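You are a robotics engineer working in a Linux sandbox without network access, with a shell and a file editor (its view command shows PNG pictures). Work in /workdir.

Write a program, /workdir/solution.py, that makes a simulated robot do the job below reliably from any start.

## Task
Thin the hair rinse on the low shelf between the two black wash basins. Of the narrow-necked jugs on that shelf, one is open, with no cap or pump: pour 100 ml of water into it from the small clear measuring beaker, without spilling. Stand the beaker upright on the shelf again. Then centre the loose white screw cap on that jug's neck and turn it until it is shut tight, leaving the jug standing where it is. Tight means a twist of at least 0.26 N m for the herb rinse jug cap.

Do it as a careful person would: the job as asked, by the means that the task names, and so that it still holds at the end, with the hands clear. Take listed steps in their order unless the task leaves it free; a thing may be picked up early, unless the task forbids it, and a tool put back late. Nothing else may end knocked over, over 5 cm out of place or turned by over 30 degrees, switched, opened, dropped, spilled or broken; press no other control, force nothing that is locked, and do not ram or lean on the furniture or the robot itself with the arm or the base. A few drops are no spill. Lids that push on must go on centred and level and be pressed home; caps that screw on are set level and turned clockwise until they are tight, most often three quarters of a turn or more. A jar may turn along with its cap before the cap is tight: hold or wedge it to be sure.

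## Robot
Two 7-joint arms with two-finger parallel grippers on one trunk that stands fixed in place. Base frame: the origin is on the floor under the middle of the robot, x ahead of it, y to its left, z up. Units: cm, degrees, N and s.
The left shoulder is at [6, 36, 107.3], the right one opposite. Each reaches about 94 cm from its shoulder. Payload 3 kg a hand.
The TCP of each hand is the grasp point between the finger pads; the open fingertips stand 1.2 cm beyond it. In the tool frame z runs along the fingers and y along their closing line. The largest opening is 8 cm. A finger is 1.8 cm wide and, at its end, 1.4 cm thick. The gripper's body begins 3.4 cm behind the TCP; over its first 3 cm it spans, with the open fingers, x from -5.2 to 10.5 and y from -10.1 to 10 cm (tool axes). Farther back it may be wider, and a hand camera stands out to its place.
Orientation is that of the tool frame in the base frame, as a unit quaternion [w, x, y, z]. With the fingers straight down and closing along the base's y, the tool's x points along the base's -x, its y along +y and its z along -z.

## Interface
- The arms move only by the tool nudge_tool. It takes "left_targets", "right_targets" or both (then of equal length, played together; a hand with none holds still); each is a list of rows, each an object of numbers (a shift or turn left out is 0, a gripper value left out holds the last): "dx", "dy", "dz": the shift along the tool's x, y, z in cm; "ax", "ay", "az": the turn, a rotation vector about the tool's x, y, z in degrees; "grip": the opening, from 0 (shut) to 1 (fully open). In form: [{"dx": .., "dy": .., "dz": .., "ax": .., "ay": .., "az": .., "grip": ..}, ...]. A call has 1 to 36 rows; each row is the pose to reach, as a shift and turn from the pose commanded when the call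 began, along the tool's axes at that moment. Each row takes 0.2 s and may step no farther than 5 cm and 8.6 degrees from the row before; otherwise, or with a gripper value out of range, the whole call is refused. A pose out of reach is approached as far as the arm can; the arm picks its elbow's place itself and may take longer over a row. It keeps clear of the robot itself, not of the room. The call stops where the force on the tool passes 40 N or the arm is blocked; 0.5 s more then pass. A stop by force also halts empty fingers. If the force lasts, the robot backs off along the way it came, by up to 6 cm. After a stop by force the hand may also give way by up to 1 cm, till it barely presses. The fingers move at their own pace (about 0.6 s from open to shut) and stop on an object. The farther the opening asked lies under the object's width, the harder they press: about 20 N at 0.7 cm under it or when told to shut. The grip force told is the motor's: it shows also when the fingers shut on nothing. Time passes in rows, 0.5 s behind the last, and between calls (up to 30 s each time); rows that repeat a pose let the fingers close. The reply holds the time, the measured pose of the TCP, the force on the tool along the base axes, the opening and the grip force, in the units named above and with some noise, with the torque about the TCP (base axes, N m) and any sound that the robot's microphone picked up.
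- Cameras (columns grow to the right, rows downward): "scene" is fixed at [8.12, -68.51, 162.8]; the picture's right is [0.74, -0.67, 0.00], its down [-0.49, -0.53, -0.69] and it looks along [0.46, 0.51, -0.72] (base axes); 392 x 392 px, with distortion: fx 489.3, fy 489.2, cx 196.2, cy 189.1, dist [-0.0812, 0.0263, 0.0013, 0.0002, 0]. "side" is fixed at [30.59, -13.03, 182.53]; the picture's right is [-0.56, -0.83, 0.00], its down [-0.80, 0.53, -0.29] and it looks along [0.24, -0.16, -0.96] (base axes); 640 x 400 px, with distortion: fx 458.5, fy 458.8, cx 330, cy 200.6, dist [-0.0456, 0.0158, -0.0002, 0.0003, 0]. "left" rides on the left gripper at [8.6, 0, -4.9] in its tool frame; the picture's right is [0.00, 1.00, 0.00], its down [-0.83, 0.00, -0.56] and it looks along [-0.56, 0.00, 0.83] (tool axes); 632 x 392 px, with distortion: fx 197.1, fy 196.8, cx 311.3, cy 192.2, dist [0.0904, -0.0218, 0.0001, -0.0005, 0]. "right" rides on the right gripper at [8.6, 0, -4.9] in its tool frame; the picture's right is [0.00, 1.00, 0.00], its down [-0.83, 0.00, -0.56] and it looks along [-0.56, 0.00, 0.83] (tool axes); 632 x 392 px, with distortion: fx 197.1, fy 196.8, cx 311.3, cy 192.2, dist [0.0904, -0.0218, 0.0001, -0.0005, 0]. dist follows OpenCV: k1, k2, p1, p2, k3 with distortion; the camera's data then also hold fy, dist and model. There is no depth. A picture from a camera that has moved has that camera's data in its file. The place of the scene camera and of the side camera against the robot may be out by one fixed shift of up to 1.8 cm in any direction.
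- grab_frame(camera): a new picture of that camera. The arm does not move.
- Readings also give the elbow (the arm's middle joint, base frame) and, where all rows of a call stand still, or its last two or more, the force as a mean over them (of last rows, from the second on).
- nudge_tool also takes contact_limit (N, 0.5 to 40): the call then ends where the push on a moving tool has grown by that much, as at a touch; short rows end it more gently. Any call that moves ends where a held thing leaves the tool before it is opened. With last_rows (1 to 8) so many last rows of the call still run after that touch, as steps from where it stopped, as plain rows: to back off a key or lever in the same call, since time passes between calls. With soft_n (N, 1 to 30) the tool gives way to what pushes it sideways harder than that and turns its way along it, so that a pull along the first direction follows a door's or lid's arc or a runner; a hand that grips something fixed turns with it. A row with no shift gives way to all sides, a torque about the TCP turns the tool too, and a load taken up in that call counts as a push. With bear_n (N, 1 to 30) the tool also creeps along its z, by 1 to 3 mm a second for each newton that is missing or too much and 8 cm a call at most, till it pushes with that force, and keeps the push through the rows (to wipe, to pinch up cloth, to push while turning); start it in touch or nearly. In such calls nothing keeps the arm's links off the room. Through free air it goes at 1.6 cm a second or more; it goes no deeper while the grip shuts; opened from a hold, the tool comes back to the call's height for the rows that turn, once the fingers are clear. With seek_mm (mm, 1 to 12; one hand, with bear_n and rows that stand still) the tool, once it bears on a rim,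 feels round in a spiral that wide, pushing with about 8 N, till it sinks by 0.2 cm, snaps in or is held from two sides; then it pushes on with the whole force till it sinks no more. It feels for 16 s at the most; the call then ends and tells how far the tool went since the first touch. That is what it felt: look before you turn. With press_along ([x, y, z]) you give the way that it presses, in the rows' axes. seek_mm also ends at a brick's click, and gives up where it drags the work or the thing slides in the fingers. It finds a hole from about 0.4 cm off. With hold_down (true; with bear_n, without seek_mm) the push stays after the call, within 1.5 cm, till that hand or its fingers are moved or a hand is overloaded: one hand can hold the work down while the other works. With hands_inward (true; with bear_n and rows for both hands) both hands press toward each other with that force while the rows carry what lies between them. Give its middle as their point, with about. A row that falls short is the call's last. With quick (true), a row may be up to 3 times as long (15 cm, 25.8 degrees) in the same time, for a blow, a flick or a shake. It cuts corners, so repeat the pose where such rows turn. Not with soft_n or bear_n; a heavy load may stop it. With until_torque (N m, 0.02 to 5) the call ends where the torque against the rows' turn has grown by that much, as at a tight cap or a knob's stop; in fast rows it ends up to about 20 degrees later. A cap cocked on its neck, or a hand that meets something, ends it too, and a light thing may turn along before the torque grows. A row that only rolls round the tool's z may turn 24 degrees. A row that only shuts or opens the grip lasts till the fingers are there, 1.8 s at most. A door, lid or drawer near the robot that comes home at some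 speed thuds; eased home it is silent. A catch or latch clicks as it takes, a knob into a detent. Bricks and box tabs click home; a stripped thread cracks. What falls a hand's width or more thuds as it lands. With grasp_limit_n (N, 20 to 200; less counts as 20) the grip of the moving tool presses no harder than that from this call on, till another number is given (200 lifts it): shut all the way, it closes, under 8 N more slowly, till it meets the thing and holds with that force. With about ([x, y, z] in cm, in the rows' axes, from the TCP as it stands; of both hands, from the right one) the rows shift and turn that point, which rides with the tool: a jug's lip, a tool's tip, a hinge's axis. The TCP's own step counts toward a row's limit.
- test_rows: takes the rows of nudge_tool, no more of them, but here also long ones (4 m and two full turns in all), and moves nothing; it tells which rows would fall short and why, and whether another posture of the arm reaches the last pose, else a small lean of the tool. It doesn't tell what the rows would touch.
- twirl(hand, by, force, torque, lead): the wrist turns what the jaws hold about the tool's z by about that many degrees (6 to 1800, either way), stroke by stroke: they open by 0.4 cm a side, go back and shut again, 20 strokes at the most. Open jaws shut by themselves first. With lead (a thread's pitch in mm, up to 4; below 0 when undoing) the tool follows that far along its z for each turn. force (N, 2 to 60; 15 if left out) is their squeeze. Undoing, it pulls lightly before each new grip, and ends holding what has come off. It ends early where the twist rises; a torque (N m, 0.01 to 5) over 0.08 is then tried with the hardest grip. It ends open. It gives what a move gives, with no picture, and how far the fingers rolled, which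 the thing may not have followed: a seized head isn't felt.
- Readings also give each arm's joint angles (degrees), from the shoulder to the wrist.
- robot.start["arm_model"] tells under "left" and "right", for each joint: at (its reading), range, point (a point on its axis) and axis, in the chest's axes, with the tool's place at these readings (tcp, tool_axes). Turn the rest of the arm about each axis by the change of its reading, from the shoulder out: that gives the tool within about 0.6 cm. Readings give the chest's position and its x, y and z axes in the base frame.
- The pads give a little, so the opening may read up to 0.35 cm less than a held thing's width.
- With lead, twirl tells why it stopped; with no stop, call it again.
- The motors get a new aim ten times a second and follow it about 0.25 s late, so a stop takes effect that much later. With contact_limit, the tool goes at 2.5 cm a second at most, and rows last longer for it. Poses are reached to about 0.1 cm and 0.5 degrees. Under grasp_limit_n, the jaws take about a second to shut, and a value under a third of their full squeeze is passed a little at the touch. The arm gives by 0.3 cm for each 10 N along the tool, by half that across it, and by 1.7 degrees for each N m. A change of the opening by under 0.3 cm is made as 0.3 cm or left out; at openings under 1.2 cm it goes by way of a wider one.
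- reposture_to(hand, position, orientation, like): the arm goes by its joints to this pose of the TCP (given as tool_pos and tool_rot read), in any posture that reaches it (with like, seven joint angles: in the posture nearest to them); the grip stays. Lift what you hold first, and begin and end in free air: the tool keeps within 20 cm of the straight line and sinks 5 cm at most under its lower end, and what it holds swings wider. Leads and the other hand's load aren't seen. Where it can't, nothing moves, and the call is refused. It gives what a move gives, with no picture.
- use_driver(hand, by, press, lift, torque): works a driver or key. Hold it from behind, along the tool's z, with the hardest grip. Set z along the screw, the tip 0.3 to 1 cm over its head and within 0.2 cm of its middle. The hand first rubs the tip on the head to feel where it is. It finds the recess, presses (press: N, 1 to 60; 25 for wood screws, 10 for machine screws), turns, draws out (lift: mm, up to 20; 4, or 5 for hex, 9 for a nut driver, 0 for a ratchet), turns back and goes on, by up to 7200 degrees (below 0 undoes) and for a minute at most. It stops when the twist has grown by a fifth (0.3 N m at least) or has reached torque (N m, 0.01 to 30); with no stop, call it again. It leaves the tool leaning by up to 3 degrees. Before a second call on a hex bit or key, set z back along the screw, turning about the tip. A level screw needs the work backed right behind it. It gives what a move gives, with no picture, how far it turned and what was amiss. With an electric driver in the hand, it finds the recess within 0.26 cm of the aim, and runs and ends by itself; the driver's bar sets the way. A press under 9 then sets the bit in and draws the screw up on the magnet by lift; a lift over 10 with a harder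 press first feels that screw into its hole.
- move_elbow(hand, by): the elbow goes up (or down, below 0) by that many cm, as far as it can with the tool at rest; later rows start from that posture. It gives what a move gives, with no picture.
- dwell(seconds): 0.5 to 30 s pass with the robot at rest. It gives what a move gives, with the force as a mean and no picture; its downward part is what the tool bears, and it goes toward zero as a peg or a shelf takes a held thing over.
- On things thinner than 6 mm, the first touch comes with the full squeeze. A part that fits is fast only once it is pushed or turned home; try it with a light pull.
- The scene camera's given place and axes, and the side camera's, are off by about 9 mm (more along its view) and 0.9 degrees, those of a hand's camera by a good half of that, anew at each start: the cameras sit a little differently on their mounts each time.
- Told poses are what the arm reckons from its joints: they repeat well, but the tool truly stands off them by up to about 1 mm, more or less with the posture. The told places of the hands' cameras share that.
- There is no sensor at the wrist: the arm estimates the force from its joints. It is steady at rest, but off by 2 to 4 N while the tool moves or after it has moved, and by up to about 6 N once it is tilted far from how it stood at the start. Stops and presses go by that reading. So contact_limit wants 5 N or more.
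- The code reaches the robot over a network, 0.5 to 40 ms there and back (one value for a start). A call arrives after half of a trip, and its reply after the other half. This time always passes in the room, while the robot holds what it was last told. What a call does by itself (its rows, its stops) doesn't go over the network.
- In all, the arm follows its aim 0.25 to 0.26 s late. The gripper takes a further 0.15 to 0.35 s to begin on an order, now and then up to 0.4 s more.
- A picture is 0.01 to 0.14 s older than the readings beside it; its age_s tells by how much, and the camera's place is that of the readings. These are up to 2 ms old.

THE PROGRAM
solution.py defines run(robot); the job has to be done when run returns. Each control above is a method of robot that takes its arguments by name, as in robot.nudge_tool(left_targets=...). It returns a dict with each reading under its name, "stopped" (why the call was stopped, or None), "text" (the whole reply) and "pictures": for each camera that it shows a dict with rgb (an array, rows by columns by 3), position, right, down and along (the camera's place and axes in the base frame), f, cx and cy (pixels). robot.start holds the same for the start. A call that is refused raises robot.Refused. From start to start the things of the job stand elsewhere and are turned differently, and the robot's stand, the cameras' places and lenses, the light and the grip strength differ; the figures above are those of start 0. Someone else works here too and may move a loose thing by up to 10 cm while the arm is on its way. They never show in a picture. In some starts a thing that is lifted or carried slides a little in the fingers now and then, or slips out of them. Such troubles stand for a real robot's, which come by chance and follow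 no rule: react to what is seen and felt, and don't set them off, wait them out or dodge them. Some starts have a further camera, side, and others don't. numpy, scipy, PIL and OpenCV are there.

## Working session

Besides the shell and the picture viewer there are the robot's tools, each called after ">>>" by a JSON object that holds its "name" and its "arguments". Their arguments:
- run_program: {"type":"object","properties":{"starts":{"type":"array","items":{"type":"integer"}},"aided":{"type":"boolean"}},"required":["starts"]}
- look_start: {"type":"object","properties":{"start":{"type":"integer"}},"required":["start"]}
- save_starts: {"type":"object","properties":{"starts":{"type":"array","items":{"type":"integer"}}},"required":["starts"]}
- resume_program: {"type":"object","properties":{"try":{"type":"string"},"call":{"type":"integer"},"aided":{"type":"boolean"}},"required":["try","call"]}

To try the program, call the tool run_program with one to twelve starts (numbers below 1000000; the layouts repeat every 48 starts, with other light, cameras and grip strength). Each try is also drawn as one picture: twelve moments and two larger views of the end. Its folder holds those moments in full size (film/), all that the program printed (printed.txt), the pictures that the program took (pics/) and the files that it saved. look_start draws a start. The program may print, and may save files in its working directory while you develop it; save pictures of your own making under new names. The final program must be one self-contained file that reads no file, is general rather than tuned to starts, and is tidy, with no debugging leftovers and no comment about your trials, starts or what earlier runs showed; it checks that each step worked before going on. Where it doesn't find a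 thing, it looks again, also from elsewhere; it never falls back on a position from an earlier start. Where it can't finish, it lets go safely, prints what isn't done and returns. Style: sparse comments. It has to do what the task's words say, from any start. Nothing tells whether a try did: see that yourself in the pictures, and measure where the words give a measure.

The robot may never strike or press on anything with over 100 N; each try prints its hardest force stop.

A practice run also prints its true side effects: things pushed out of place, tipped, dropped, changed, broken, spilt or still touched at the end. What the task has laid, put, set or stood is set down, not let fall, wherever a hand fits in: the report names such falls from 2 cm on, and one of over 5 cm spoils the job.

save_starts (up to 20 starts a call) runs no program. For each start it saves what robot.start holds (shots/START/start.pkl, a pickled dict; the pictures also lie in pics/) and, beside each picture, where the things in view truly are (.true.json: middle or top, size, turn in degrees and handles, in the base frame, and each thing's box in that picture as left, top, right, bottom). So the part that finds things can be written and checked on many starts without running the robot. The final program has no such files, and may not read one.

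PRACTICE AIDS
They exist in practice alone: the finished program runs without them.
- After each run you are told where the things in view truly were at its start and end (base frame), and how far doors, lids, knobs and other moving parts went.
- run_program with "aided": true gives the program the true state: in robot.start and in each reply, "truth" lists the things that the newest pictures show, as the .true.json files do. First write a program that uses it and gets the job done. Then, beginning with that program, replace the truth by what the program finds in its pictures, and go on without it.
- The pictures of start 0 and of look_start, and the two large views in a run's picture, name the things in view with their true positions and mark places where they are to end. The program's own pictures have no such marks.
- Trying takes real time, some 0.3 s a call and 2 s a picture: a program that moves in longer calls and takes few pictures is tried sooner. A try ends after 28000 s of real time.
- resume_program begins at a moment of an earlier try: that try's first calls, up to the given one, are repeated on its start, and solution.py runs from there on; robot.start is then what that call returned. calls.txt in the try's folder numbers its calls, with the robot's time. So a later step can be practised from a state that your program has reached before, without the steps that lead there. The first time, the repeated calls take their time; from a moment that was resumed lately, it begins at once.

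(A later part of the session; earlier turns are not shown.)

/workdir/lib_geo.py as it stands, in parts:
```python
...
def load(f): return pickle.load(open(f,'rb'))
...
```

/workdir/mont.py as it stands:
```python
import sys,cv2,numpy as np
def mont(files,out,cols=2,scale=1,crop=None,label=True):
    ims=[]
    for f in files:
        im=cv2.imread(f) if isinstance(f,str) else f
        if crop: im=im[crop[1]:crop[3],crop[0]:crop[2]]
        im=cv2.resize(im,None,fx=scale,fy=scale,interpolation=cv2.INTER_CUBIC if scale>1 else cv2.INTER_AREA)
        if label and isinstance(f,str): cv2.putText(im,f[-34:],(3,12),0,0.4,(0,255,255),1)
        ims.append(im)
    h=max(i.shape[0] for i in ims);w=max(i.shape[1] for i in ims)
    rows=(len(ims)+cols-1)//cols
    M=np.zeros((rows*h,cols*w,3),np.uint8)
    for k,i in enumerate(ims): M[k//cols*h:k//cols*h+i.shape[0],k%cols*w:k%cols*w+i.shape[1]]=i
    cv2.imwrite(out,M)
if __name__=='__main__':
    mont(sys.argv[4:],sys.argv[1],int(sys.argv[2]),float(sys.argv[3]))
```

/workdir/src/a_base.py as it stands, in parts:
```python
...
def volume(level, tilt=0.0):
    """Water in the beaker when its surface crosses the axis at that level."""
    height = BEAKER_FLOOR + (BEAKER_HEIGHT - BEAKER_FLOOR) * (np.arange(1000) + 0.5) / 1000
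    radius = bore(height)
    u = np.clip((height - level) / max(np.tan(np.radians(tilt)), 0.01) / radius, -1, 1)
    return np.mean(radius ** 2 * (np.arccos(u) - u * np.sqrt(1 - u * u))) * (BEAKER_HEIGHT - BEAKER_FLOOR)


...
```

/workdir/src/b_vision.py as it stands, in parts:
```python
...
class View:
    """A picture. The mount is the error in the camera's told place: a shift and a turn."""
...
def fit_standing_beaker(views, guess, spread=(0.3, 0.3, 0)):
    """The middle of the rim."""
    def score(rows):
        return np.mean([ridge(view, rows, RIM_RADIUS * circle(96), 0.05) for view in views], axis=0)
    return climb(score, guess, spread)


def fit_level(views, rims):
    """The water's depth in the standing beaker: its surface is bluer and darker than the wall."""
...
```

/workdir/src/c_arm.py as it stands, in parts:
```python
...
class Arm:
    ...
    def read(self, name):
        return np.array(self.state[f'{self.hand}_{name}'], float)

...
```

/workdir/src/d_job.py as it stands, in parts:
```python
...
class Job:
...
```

```bash
cd /workdir; for s in 0 8; do echo == $s; grep -v "survey t" runs/016_start$s/log.txt | cut -c1-200 | sed 's/ J\[[^ ]*//' | tail -n +1; done
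```

```text
== 0
row [67.25,-30.00,92.20] 0.80
mount [0.17,-0.32,0.87,0.24,-0.26,0.45]
neck [66.68,-30.67,92.07,-4.77] 0.83
jar [-13.64,-15.52,-4.80]
beaker [51.56,-19.91,75.22] 0.79 0.57
cap [52.98,-28.89,67.07] 0.90
  [9 take_beaker t=46.9 w=8.0 g=0.1 q=[37,-17,-9,159,-90,46,-49]] B[51.5,-20.0,70.5]/-178/0 C[53.0,-29.0,66.4]/-90/0
beaker [51.54,-19.94,75.22] 0.85 0.81
plan (0, 3.0, 0.35) -20 1.50
test every row is in reach
  [10 take_beaker t=50.2 w=8.0 g=0.1 q=[45,31,1,147,-114,77,-2]] B[51.5,-20.0,70.5]/-178/0 C[53.0,-29.0,66.4]/-90/0
beaker [51.58,-20.14,75.22] 0.81 0.96
  [11 take_beaker t=53.9 w=8.0 g=0.0 q=[46,53,-4,132,-116,89,5]] B[51.5,-20.0,70.5]/-178/0 C[53.0,-29.0,66.4]/-90/0
level [51.58,-20.14,75.22] [51.66,-20.17,75.22] [0.96,0.60] 5.73 0.61 132.32 132.32 132.32
  [12 lift_beaker t=57.1 w=6.44 g=19.9 q=[47,53,-4,132,-116,90,5]] B[51.5,-20.0,70.5]/-178/0 C[53.0,-29.0,66.4]/-90/0
  [13 lift_beaker t=59.7 w=6.44 g=19.8 q=[47,49,-4,134,-116,89,4]] B[51.5,-20.1,72.5]/-178/0 C[53.0,-29.0,66.4]/-90/0
track [0.14,-0.01,-0.15,0.21,-0.52] 0.75 0.11
  [14 pour t=66.1 w=6.44 g=20.3 q=[34,2,-12,143,-96,51,-40]] B[56.2,-26.9,94.7]/165/28 C[53.0,-29.0,66.4]/-90/0
track [0.11,-0.01,-0.13,0.43,-0.25] 0.53 0.18
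neck check [0.01,-0.10,0.00,1.18] 0.72
  [15 pour t=69.3 w=6.42 g=20.0 q=[28,9,-15,131,-77,34,-61]] B[61.9,-26.7,94.0]/170/42 C[53.0,-29.0,66.4]/-90/0
track [0.13,0.04,-0.21,0.80,-0.89] 0.43 0.13
neck check [0.02,-0.06,0.00,0.40] 0.78
  [16 pour t=75.5 w=6.42 g=19.9 q=[25,10,-14,131,-65,30,-72]] B[61.8,-26.5,93.5]/173/49 C[53.0,-29.0,66.4]/-90/0
track [-0.51,-0.25,0.02,2.49,2.80] 0.27 0.11
  [17 pour t=80.7 w=6.42 g=19.4 q=[22,9,-12,131,-49,29,-88]] B[61.8,-26.7,94.0]/178/57 C[53.0,-29.0,66.4]/-90/0
track [0.12,-0.03,-0.22,-1.31,1.07] 0.26 0.08
  [18 pour t=86.0 w=6.41 g=19.8 q=[19,10,-8,129,-32,31,-104]] B[61.9,-26.7,94.6]/-175/65 C[53.0,-29.0,66.4]/-90/0
track [-0.26,-0.22,0.25,1.99,0.38] 0.28 0.08
  [19 pour t=91.2 w=6.4 g=19.8 q=[15,10,-6,126,-17,36,-117]] B[62.1,-26.8,95.1]/-164/73 C[53.0,-29.0,66.4]/-90/0
track [-0.25,-0.32,0.00,6.67,-4.29] 0.34 0.00
  [20 pour t=93.8 w=6.4 g=19.4 q=[14,11,-5,125,-14,38,-120]] B[62.2,-27.0,95.2]/-161/75 C[53.0,-29.0,66.4]/-90/0
track [0.20,0.17,0.02,-1.38,-1.10] 0.28 -0.01
  [21 stand_beaker t=104.1 w=6.33 g=17.6 q=[40,8,-5,151,-110,70,-20]] B[51.7,-23.0,90.6]/178/8 C[53.0,-29.0,66.4]/-90/0
track [0.18,0.15,-0.44,4.66,2.52] 0.61 -0.10
place 2.57 [-15.00,18.00,-16.85] 0
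test every row is in reach
  [22 stand_beaker t=110.6 w=6.32 g=17.0 q=[50,45,-5,137,-134,84,2]] B[51.5,-12.7,72.9]/-152/2 C[53.0,-29.0,66.4]/-90/0
track [0.01,-0.06,0.01,-0.24,-1.49] 0.71 0.65
  MOVE stand_beaker add_water [0.42,0.33] ["stopped in row 7 (right hand): the force on the tool changed by as much as was asked; the commanded pose now lies on the row's line, as far along as the too
down by [0.04,0.01,0.17]
  [23 stand_beaker t=116.5 w=8.0 g=0.0 q=[50,50,-5,134,-134,86,3]] B[51.5,-13.5,70.6]/-150/3 C[53.0,-29.0,66.4]/-90/0
  [24 stand_beaker t=120.7 w=8.0 g=0.0 q=[49,28,-3,148,-133,70,-4]] B[50.9,-13.9,70.5]/-162/0 C[53.0,-29.0,66.4]/-90/0
beaker [51.02,-13.95,75.22] 0.83 0.97
level [51.93,-13.65,75.22] [51.02,-13.95,75.22] [0.32,0.97] 1.89 0.47 36.54 35.19 41.54
== 8
row [62.00,-30.50,92.20] 0.88
mount [-0.56,-0.44,-0.37,-0.40,0.01,0.34]
neck [62.43,-30.70,92.19,-2.43] 0.85
jar [-13.64,-15.64,-4.80]
beaker [47.61,-19.16,75.34] 0.82 0.61
cap [47.86,-28.97,67.19] 0.90
  [9 take_beaker t=46.5 w=8.0 g=0.1 q=[40,-24,-7,165,-86,49,-50]] B[47.7,-19.2,70.5]/-67/0 C[48.0,-29.0,66.4]/-90/0
beaker [47.59,-19.17,75.34] 0.84 0.81
plan (0, 3.0, 0.35) -10 1.40
test every row is in reach
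  [10 take_beaker t=50.7 w=8.0 g=0.0 q=[47,29,2,155,-122,81,3]] B[47.7,-19.2,70.5]/-67/0 C[48.0,-29.0,66.4]/-90/0
beaker [47.65,-19.25,75.34] 0.76 0.94
  [11 take_beaker t=55.1 w=8.0 g=0.0 q=[50,52,-2,139,-122,94,10]] B[47.7,-19.2,70.5]/-67/0 C[48.0,-29.0,66.4]/-90/0
level [47.65,-19.25,75.34] [47.67,-19.28,75.34] [0.94,0.79] 6.19 0.54 145.05 145.61 143.93
  [12 lift_beaker t=58.2 w=6.45 g=18.8 q=[49,52,-2,139,-122,94,10]] B[47.7,-19.2,70.5]/-67/0 C[48.0,-29.0,66.4]/-90/0
  [13 lift_beaker t=60.8 w=6.45 g=18.7 q=[50,48,-3,142,-122,93,9]] B[47.7,-19.2,72.5]/-67/0 C[48.0,-29.0,66.4]/-90/0
track [0.08,-0.01,-0.12,0.79,-0.01] 0.90 0.77
  [14 pour t=67.2 w=6.45 g=19.2 q=[36,-4,-12,150,-94,54,-39]] B[52.2,-27.0,94.6]/-100/28 C[48.0,-29.0,66.4]/-90/0
track [0.16,-0.02,-0.14,0.05,0.28] 0.64 0.39
neck check [-0.01,0.01,0.00,-3.02] 0.71
  [15 pour t=70.5 w=6.45 g=18.7 q=[31,3,-16,139,-80,37,-57]] B[57.8,-26.7,94.0]/-105/43 C[48.0,-29.0,66.4]/-90/0
track [0.07,-0.01,-0.13,0.86,-0.36] 0.50 0.30
neck check [-0.01,-0.01,0.00,-1.53] 0.62
  [16 pour t=76.8 w=6.45 g=19.4 q=[29,4,-16,138,-68,31,-69]] B[57.6,-26.5,93.5]/-108/51 C[48.0,-29.0,66.4]/-90/0
track [0.08,-0.02,-0.10,-1.13,-0.12] 0.41 0.26
  [17 pour t=82.0 w=6.44 g=19.0 q=[27,3,-16,138,-52,29,-84]] B[57.6,-26.6,93.9]/-112/59 C[48.0,-29.0,66.4]/-90/0
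track [-0.07,-0.00,-0.01,0.95,0.30] 0.36 0.27
  [18 pour t=87.2 w=6.43 g=18.0 q=[26,3,-15,137,-34,30,-101]] B[57.7,-26.6,94.6]/-116/67 C[48.0,-29.0,66.4]/-90/0
track [-0.28,0.07,-0.01,0.44,-3.24] 0.32 0.08
  [19 pour t=92.2 w=6.41 g=17.3 q=[24,4,-14,135,-19,34,-115]] B[57.9,-26.9,95.1]/-120/74 C[48.0,-29.0,66.4]/-90/0
track [-0.15,0.09,0.06,3.07,1.66] 0.36 0.19
  [20 stand_beaker t=102.3 w=6.36 g=18.9 q=[42,4,-2,156,-105,72,-20]] B[47.6,-23.2,90.7]/-90/11 C[48.0,-29.0,66.4]/-90/0
track [0.34,-0.01,-0.17,1.69,0.18] 0.78 0.07
place 2.60 [-15.00,18.00,-16.85] 0
test every row is in reach
  [21 stand_beaker t=108.9 w=6.36 g=19.0 q=[53,47,-2,141,-128,94,7]] B[47.4,-12.7,73.2]/-59/1 C[48.0,-29.0,66.4]/-90/0
track [0.34,-0.07,-0.19,1.46,-0.64] 0.90 -0.01
down by [0.09,0.02,-0.19]
  [22 stand_beaker t=114.9 w=7.96 g=0.1 q=[53,52,-2,137,-128,94,8]] B[47.7,-12.5,70.5]/-55/0 C[48.0,-29.0,66.4]/-90/0
  MOVE move stand_beaker [7.41,12.00] ["right hand out of reach, approached as far as the arm can: row 3 (row 3: the arm would meet the robot's body; short by 0.4 cm and 0.0 degrees)"]
```

```bash
cd /workdir; for s in 24; do echo == $s; grep -v "survey t" runs/016_start$s/log.txt | cut -c1-200 | sed 's/ J\[[^ ]*//' | head -22; done;  echo == 1; grep -v "survey t" runs/016_start1/log.txt | cut -c1-200 | tail -n +6 | grep -v -e track -e "^test" | cut -c1-180
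```

```text
== 24
row [75.00,-31.25,92.20] 0.46
  [0 find_jugs t=5.5 w=8.0 g=0.1 q=[-8,-40,6,146,5,64,-5]] B[65.0,-18.5,70.5]/179/0
row [76.25,-30.50,92.20] 0.89
mount [-0.18,0.07,0.17,-0.04,0.08,0.26]
neck [77.44,-30.72,92.12,-4.38] 0.88
jar [-13.64,-15.64,-4.80]
beaker [64.88,-18.49,75.27] 0.83 0.61
cap [62.79,-29.01,67.12] 0.88
  [10 take_beaker t=50.3 w=8.0 g=0.1 q=[20,-1,0,141,-94,40,-50]] B[65.0,-18.5,70.5]/179/0 C[63.0,-29.0,66.4]/-90/0
beaker [64.88,-18.49,75.27] 0.85 0.81
plan (0, 3.0, 0.35) 0 1.30
test every row is in reach
  [11 take_beaker t=53.8 w=8.0 g=0.1 q=[24,34,2,136,-154,70,-5]] B[65.0,-18.5,70.5]/179/0 C[63.0,-29.0,66.4]/-90/0
beaker [65.02,-18.54,75.27] 0.79 0.90
  [12 take_beaker t=57.7 w=8.0 g=0.0 q=[25,55,-1,121,-155,86,-1]] B[65.0,-18.5,70.5]/179/0 C[63.0,-29.0,66.4]/-90/0
  [13 take_beaker t=63.5 w=8.0 g=0.1 q=[21,-1,-1,142,-94,39,-51]] B[65.0,-18.5,70.5]/179/0 C[63.0,-29.0,66.4]/-90/0
beaker [64.90,-18.50,75.27] 0.85 0.82
plan (0, 3.0, 0.35) 0 1.30
test every row is in reach
  [14 take_beaker t=66.9 w=8.0 g=0.0 q=[25,34,1,136,-153,70,-4]] B[65.0,-18.5,70.5]/179/0 C[63.0,-29.0,66.4]/-90/0
beaker [65.03,-18.54,75.27] 0.78 0.90
  [15 take_beaker t=70.6 w=8.0 g=0.2 q=[26,55,-1,121,-155,86,-1]] B[65.0,-18.5,70.5]/179/0 C[63.0,-29.0,66.4]/-90/0
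== 1
cap [38.07,-28.98,67.26] 0.85
  [9 take_beaker t=46.7 w=8.0 g=0.1 q=[41,-29,-6,169,-83,51,-51]] B[37.9,-13.7,70.5]/170/0 J[52.4,-30.8,78.9]/-94/0 C[38.0,-29.0,66.4]/-90/0
beaker [37.95,-13.63,75.41] 0.86 0.67
plan (0, 3.0, 0.35) -10 1.37
plan (0, 3.0, 0.35) 0 1.30
plan (0, 3.0, 0.35) 10 1.20
plan (0, 3.0, 0.35) -20 0.49
plan (10, 2.2, 0.5) -10 1.40
plan (10, 2.2, 0.5) 0 1.30
plan (10, 2.2, 0.5) 10 1.20
plan (10, 2.2, 0.5) -20 0.49
plan (16, 1.6, 0.55) -10 1.40
  [10 take_beaker t=51.0 w=8.0 g=0.1 q=[53,15,10,160,-104,63,-6]] B[37.9,-13.7,70.5]/170/0 J[52.4,-30.8,78.9]/-94/0 C[38.0,-29.0,66.4]/-90/0
beaker [37.89,-13.64,75.41] 0.87 0.93
  [11 take_beaker t=54.7 w=8.0 g=0.2 q=[57,38,4,148,-111,78,5]] B[37.9,-13.7,70.5]/170/0 J[52.4,-30.8,78.9]/-94/0 C[38.0,-29.0,66.4]/-90/0
level [37.89,-13.64,75.41] [37.88,-13.67,75.41] [0.93,0.98] 6.15 0.70 143.93 146.73 142.81
  [12 lift_beaker t=58.0 w=6.35 g=18.4 q=[57,38,4,148,-111,79,5]] B[37.9,-13.7,70.5]/170/0 J[52.4,-30.8,78.9]/-94/0 C[38.0,-29.0,66.4]/-90/0
  [13 lift_beaker t=60.7 w=6.35 g=17.9 q=[57,34,4,150,-110,78,4]] B[37.9,-13.8,72.4]/170/1 J[52.4,-30.8,78.9]/-94/0 C[38.0,-29.0,66.4]/-90/0
  [14 pour t=68.1 w=6.35 g=18.3 q=[39,-25,-15,164,-77,48,-57]] B[42.1,-27.1,94.4]/140/28 J[52.4,-30.8,78.9]/-94/0 C[38.0,-29.0,66.4]/-90/0
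neck check [0.04,-0.02,0.00,1.21] 0.72
  [15 pour t=71.5 w=6.35 g=18.2 q=[40,-14,-25,153,-60,36,-77]] B[47.7,-26.7,93.9]/140/43 J[52.4,-30.8,78.9]/-94/0 C[38.0,-29.0,66.4]/-90/0
neck check [0.05,-0.01,0.00,1.37] 0.85
  [16 pour t=77.8 w=6.35 g=17.7 q=[42,-13,-29,152,-47,34,-89]] B[47.5,-26.6,93.3]/140/51 J[52.4,-30.8,78.9]/-94/0 C[38.0,-29.0,66.4]/-90/0
  [17 pour t=83.1 w=6.35 g=18.4 q=[45,-13,-34,151,-33,35,-102]] B[47.6,-26.6,93.9]/139/60 J[52.4,-30.8,78.9]/-94/0 C[38.0,-29.0,66.4]/-90/0
  [18 pour t=88.5 w=6.33 g=17.6 q=[51,-12,-41,148,-21,40,-114]] B[47.6,-26.7,94.5]/139/68 J[52.4,-30.8,78.9]/-94/0 C[38.0,-29.0,66.4]/-90/0
  [19 pour t=93.6 w=6.33 g=18.0 q=[53,-10,-45,144,-10,44,-124]] B[47.8,-26.8,95.0]/140/75 J[52.4,-30.8,78.9]/-94/0 C[38.0,-29.0,66.4]/-90/0
  [20 stand_beaker t=104.1 w=6.33 g=17.3 q=[45,-22,-4,171,-88,55,-34]] B[37.4,-23.1,90.6]/150/16 J[52.4,-30.8,78.9]/-94/0 C[38.0,-29.0,66.4]/-90/0
place 2.77 [-15.00,18.00,-16.85] 0
  [21 stand_beaker t=110.7 w=6.33 g=17.5 q=[53,30,5,155,-124,75,6]] B[37.2,-12.7,73.1]/-180/4 J[52.4,-30.8,78.9]/-94/0 C[38.0,-29.0,66.4]/-90/0
  MOVE stand_beaker add_water [0.27,0.28] ["stopped in row 9 (right hand): the force on the tool changed by as much as was asked; the commanded pose now lies on the row's line, as 
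down by [-0.00,0.03,0.01]
  [22 stand_beaker t=116.9 w=8.0 g=0.1 q=[56,37,4,151,-122,80,5]] B[37.3,-12.9,70.5]/180/0 J[52.4,-30.8,78.9]/-94/0 C[38.0,-29.0,66.4]/-90/0
  [23 stand_beaker t=121.2 w=8.0 g=0.0 q=[53,13,9,164,-115,61,-6]] B[37.3,-12.9,70.5]/180/0 J[52.4,-30.8,78.9]/-94/0 C[38.0,-29.0,66.4]/-90/0
beaker [37.31,-12.84,75.41] 0.88 0.93
level [37.36,-12.86,75.41] [37.31,-12.84,75.41] [0.94,0.93] 2.05 0.52 40.17 38.35 42.46
POURED 103.76 of 143.93 tilt 75.27 lag 2.56 True
  [24 take_cap t=129.8 w=8.0 g=0.0 q=[4,-22,4,153,2,50,6]] B[37.3,-12.9,70.5]/180/0 J[52.4,-30.8,78.9]/-94/0 C[38.0,-29.0,66.4]/-90/0
cap [38.09,-29.00,67.26] 0.88
cap plan 1.36 [0, 0.7]
  [25 take_cap t=135.6 w=8.0 g=0.0 q=[15,27,-4,162,-12,-9,23]] B[37.3,-12.9,70.5]/180/0 J[52.4,-30.8,78.9]/-94/0 C[38.0,-29.0,66.4]/-90/0
cap [38.07,-28.99,67.26] 0.66
  [26 take_cap t=141.3 w=4.14 g=22.1 q=[16,38,-4,156,-11,-14,23]] B[37.3,-12.9,70.5]/180/0 J[52.4,-30.8,78.9]/-94/0 C[38.0,-28.3,66.5]/-90/0
  [27 seat_cap t=152.1 w=4.14 g=22.5 q=[-22,-16,21,145,7,51,84]] B[37.3,-12.9,70.5]/180/0 J[52.4,-30.8,78.9]/-94/0 C[49.4,-36.7,100.7]/-180/0
neck check [0.01,-0.00,0.00,-5.04] 0.81
held cap [0.08,0.00,-0.34,-1.06] 0.39
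  [28 seat_cap t=160.1 w=4.14 g=22.6 q=[-2,-2,9,142,0,40,-48]] B[37.3,-12.9,70.5]/180/0 J[52.4,-30.8,78.9]/-94/0 C[52.4,-30.7,93.7]/-35/0
  MOVE seat_cap close_jug [0.64,0.32] ["stopped in row 15 (right hand): the force on the tool changed by as much as was asked; the commanded pose now lies on the row's line, as far
seat [0.09,0.02,0.33]
  [29 seat_cap t=164.8 w=4.14 g=22.7 q=[-2,0,9,143,0,37,-49]] B[37.3,-12.9,70.5]/180/0 J[52.4,-30.8,78.9]/-94/0 C[52.4,-30.7,92.0]/-35/0
stroke 115 5 [0.05,0.03,-0.03] [-0.12,-0.06,114.84] 0.00 0.03 [-2.00,-0.10,5.30] None
  [30 turn_cap t=176.7 w=4.16 g=22.9 q=[-1,0,7,143,0,36,66]] B[37.3,-12.9,70.5]/180/0 J[52.4,-30.8,78.9]/-94/0 C[52.5,-30.7,91.9]/-150/0
stroke 115 5 [0.02,0.07,-0.00] [0.00,-0.31,115.51] -0.10 -0.11 [1.90,1.20,3.90] None
  [31 turn_cap t=192.1 w=4.08 g=22.7 q=[0,0,7,143,0,36,67]] B[37.3,-12.9,70.5]/180/0 J[52.4,-30.8,78.9]/-94/0 C[52.4,-30.7,91.8]/95/0
stroke 63 19.29 [0.20,-0.19,0.11] [0.47,-0.37,62.16] 0.06 0.49 [-2.00,-5.70,19.50] None
  [32 turn_cap t=206.9 w=4.1 g=22.9 q=[1,0,6,143,-1,36,40]] B[37.3,-12.9,70.5]/180/0 J[52.3,-30.9,78.9]/-109/0 C[52.4,-30.8,91.7]/40/0
  [33 close_jug t=213.6 w=8.0 g=0.2 q=[8,-38,0,159,1,60,8]] B[37.3,-12.9,70.5]/180/0 J[52.3,-30.9,78.9]/-109/0 C[52.4,-30.8,91.7]/40/0
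```

```bash
cd /workdir; mkdir -p v; python - <<'EOF'
import pickle,cv2,glob,numpy as np
from mont import mont
ims=[]
for r,n in (('24',12),('0',11),('0',23),('8',11),('0',19),('8',19)):
    f=glob.glob(f'runs/016_start{r}/v{n:02d}_*.pkl')[0]; im=pickle.load(open(f,'rb'))['rgb'][...,::-1][40:340,130:500]
    im=cv2.resize(im,None,fx=1.4,fy=1.4,interpolation=cv2.INTER_CUBIC); cv2.putText(im,f'{r} {n}',(3,12),0,.45,(0,255,255),1); ims.append(im)
mont(ims,'v/a.png',3)
EOF
```

```text
(no output)
```

View /workdir/v/a.png

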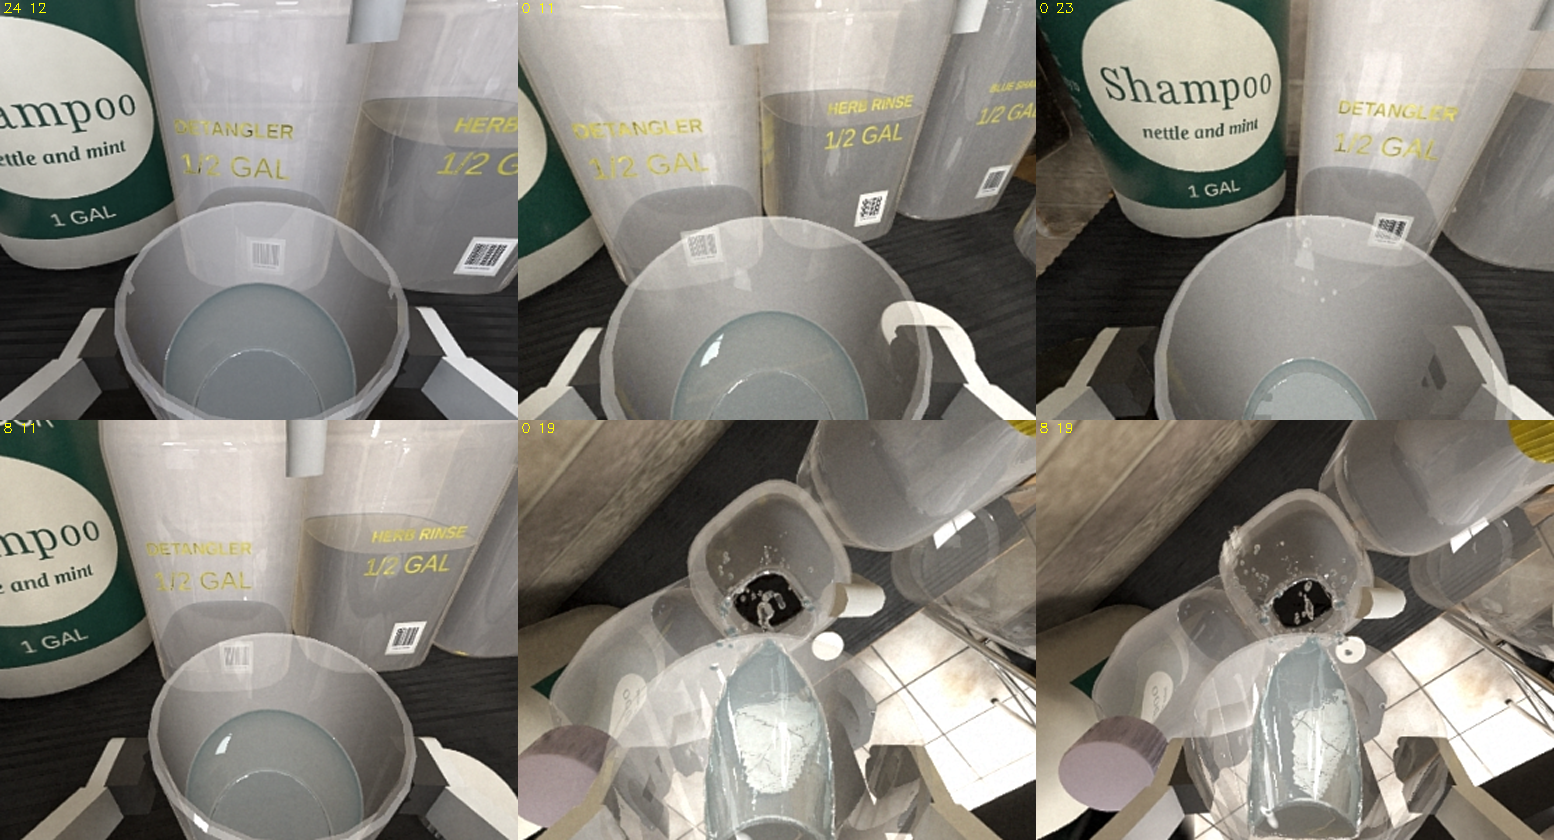

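```bash
cd /workdir; cat > off.py <<'EOF'
import pickle,glob,numpy as np,cv2
src=''.join(open(f'src/{n}.py').read() for n in ('a_base','b_vision','c_arm','d_job'))
def note(*a): pass
exec(src)
np.set_printoptions(precision=2,suppress=True,linewidth=200)
def load(run,n):
    f=glob.glob(f'runs/{run}/v{int(n):02d}_*.pkl')[0]; d=pickle.load(open(f,'rb'))
    v=View(d,d['mount']); v.job=d['job']; v.T={t['name']:t for t in d['truth'] or []}; v.tag=f.split('/')[-1][:-4]; r=d['reading']; v.r=r
    v.tool=(np.array(r['right_tool_pos'],float),Rotation.from_quat(np.roll(r['right_tool_rot'],-1)).as_matrix())
    return v
def views(run,tag=''):
    return [load(run,f.split('/v')[-1].split('_')[0]) for f in sorted(glob.glob(f'runs/{run}/v*_{tag}*.pkl'),key=lambda f:int(f.split('/v')[-1].split('_')[0]))]
def job_of(v):
    j=Job.__new__(Job); j.__dict__.update(v.job); return j
EOF
cat > t11.py <<'EOF'
from off import *
for run,ns in (('016_start24',(11,12)),('016_start0',(10,11,23,24)),('016_start8',(10,11,22)),('016_start1',(10,11,22,23)),('013_start4',(10,11,22,23,31,32))):
    for n in ns:
        v=load(run,n); B=np.array(v.T['measuring beaker']['centre'])+(0,0,5); g=np.r_[B[:2],v.job['beaker'][2]]
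        a,sa=fit_standing_beaker([v],g); b,sb=fit_standing_beaker([v],g,(.3,.3,.3))
        la,lb=fit_level([v],[a]),fit_level([v],[b])
        print(run,v.tag,v.T['measuring beaker']['size'],a-B,'%.2f'%sa,b-B,'%.2f'%sb,'| %.1f %.2f  %.1f %.2f'%(volume(la[0]),la[1],volume(lb[0]),lb[1]))
EOF
python t11.py
```

```text
016_start24 v11_take_beaker [6.8, 6.5, 10.0] [ 0.02 -0.04 -0.23] 0.90 [-0.06 -0.04 -0.15] 0.91 | 146.7 0.72  149.0 0.68
016_start24 v12_take_beaker [6.8, 6.5, 10.0] [ 0.07 -0.04 -0.23] 0.33 [-0.1  -0.03 -0.05] 0.91 | 147.8 0.84  149.0 0.65
016_start0 v10_take_beaker [6.8, 6.5, 10.0] [ 0.08 -0.14 -0.28] 0.96 [ 0.11 -0.14 -0.32] 0.96 | 132.3 0.51  132.9 0.53
016_start0 v11_take_beaker [6.8, 6.5, 10.0] [ 0.16 -0.17 -0.28] 0.60 [ 0.14 -0.17 -0.2 ] 0.79 | 132.9 0.71  130.1 0.71
016_start0 v23_stand_beaker [6.8, 6.5, 10.0] [ 0.25  0.26 -0.38] 0.33 [ 0.09  0.1  -0.11] 0.68 | 244.6 0.16  49.4 0.24
016_start0 v24_stand_beaker [6.8, 6.5, 10.0] [ 0.11 -0.05 -0.28] 0.97 [ 0.11 -0.04 -0.27] 0.97 | 41.1 0.54  41.5 0.53
016_start8 v10_take_beaker [6.8, 6.5, 10.0] [-0.05 -0.05 -0.16] 0.94 [-0.06 -0.05 -0.14] 0.94 | 145.6 0.49  145.6 0.48
016_start8 v11_take_beaker [6.8, 6.5, 10.0] [-0.02 -0.09 -0.16] 0.79 [-0.17 -0.04 -0.04] 0.92 | 143.9 0.58  145.6 0.55
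016_start8 v22_stand_beaker [6.8, 6.5, 10.0] [-0.03 -0.01 -0.16] 0.83 [-0.19  0.01 -0.04] 0.93 | 46.1 0.55  48.9 0.42
016_start1 v10_take_beaker [6.8, 6.5, 10.0] [-0.01  0.06 -0.09] 0.93 [ 0.07  0.05 -0.29] 0.96 | 146.7 0.53  147.8 0.59
016_start1 v11_take_beaker [6.8, 6.5, 10.0] [-0.02  0.03 -0.09] 0.98 [-0.02  0.03 -0.1 ] 0.98 | 142.8 0.88  142.8 0.88
016_start1 v22_stand_beaker [6.8, 6.5, 10.0] [ 0.06  0.04 -0.09] 0.94 [ 0.07  0.04 -0.14] 0.95 | 38.4 0.82  39.3 0.82
016_start1 v23_stand_beaker [6.8, 6.5, 10.0] [ 0.01  0.06 -0.09] 0.93 [ 0.08  0.05 -0.27] 0.95 | 42.5 0.23  43.8 0.29
013_start4 v10_take_beaker [6.8, 6.5, 10.0] [ 0.05 -0.03 -0.18] 0.93 [ 0.03 -0.04 -0.15] 0.93 | 137.3 0.59  137.8 0.58
013_start4 v11_take_beaker [6.8, 6.5, 10.0] [ 0.11 -0.05 -0.18] 0.83 [ 0.09 -0.05 -0.13] 0.88 | 136.2 0.70  135.6 0.70
013_start4 v22_take_beaker [6.8, 6.5, 10.0] [ 0.01 -0.02 -0.18] 0.93 [ 0.01 -0.02 -0.17] 0.93 | 41.5 0.57  41.5 0.57
013_start4 v23_take_beaker [6.8, 6.5, 10.0] [ 0.13 -0.02 -0.18] 0.81 [ 0.09 -0.01 -0.11] 0.89 | 38.8 0.60  38.8 0.60
013_start4 v31_stand_beaker [6.8, 6.5, 10.0] [ 0.16 -0.02 -0.18] 0.71 [ 0.08  0.   -0.1 ] 0.83 | 26.7 0.59  28.0 0.58
013_start4 v32_stand_beaker [6.8, 6.5, 10.0] [ 0.07  0.01 -0.18] 0.94 [ 0.05  0.02 -0.15] 0.94 | 28.9 0.56  29.4 0.54
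```

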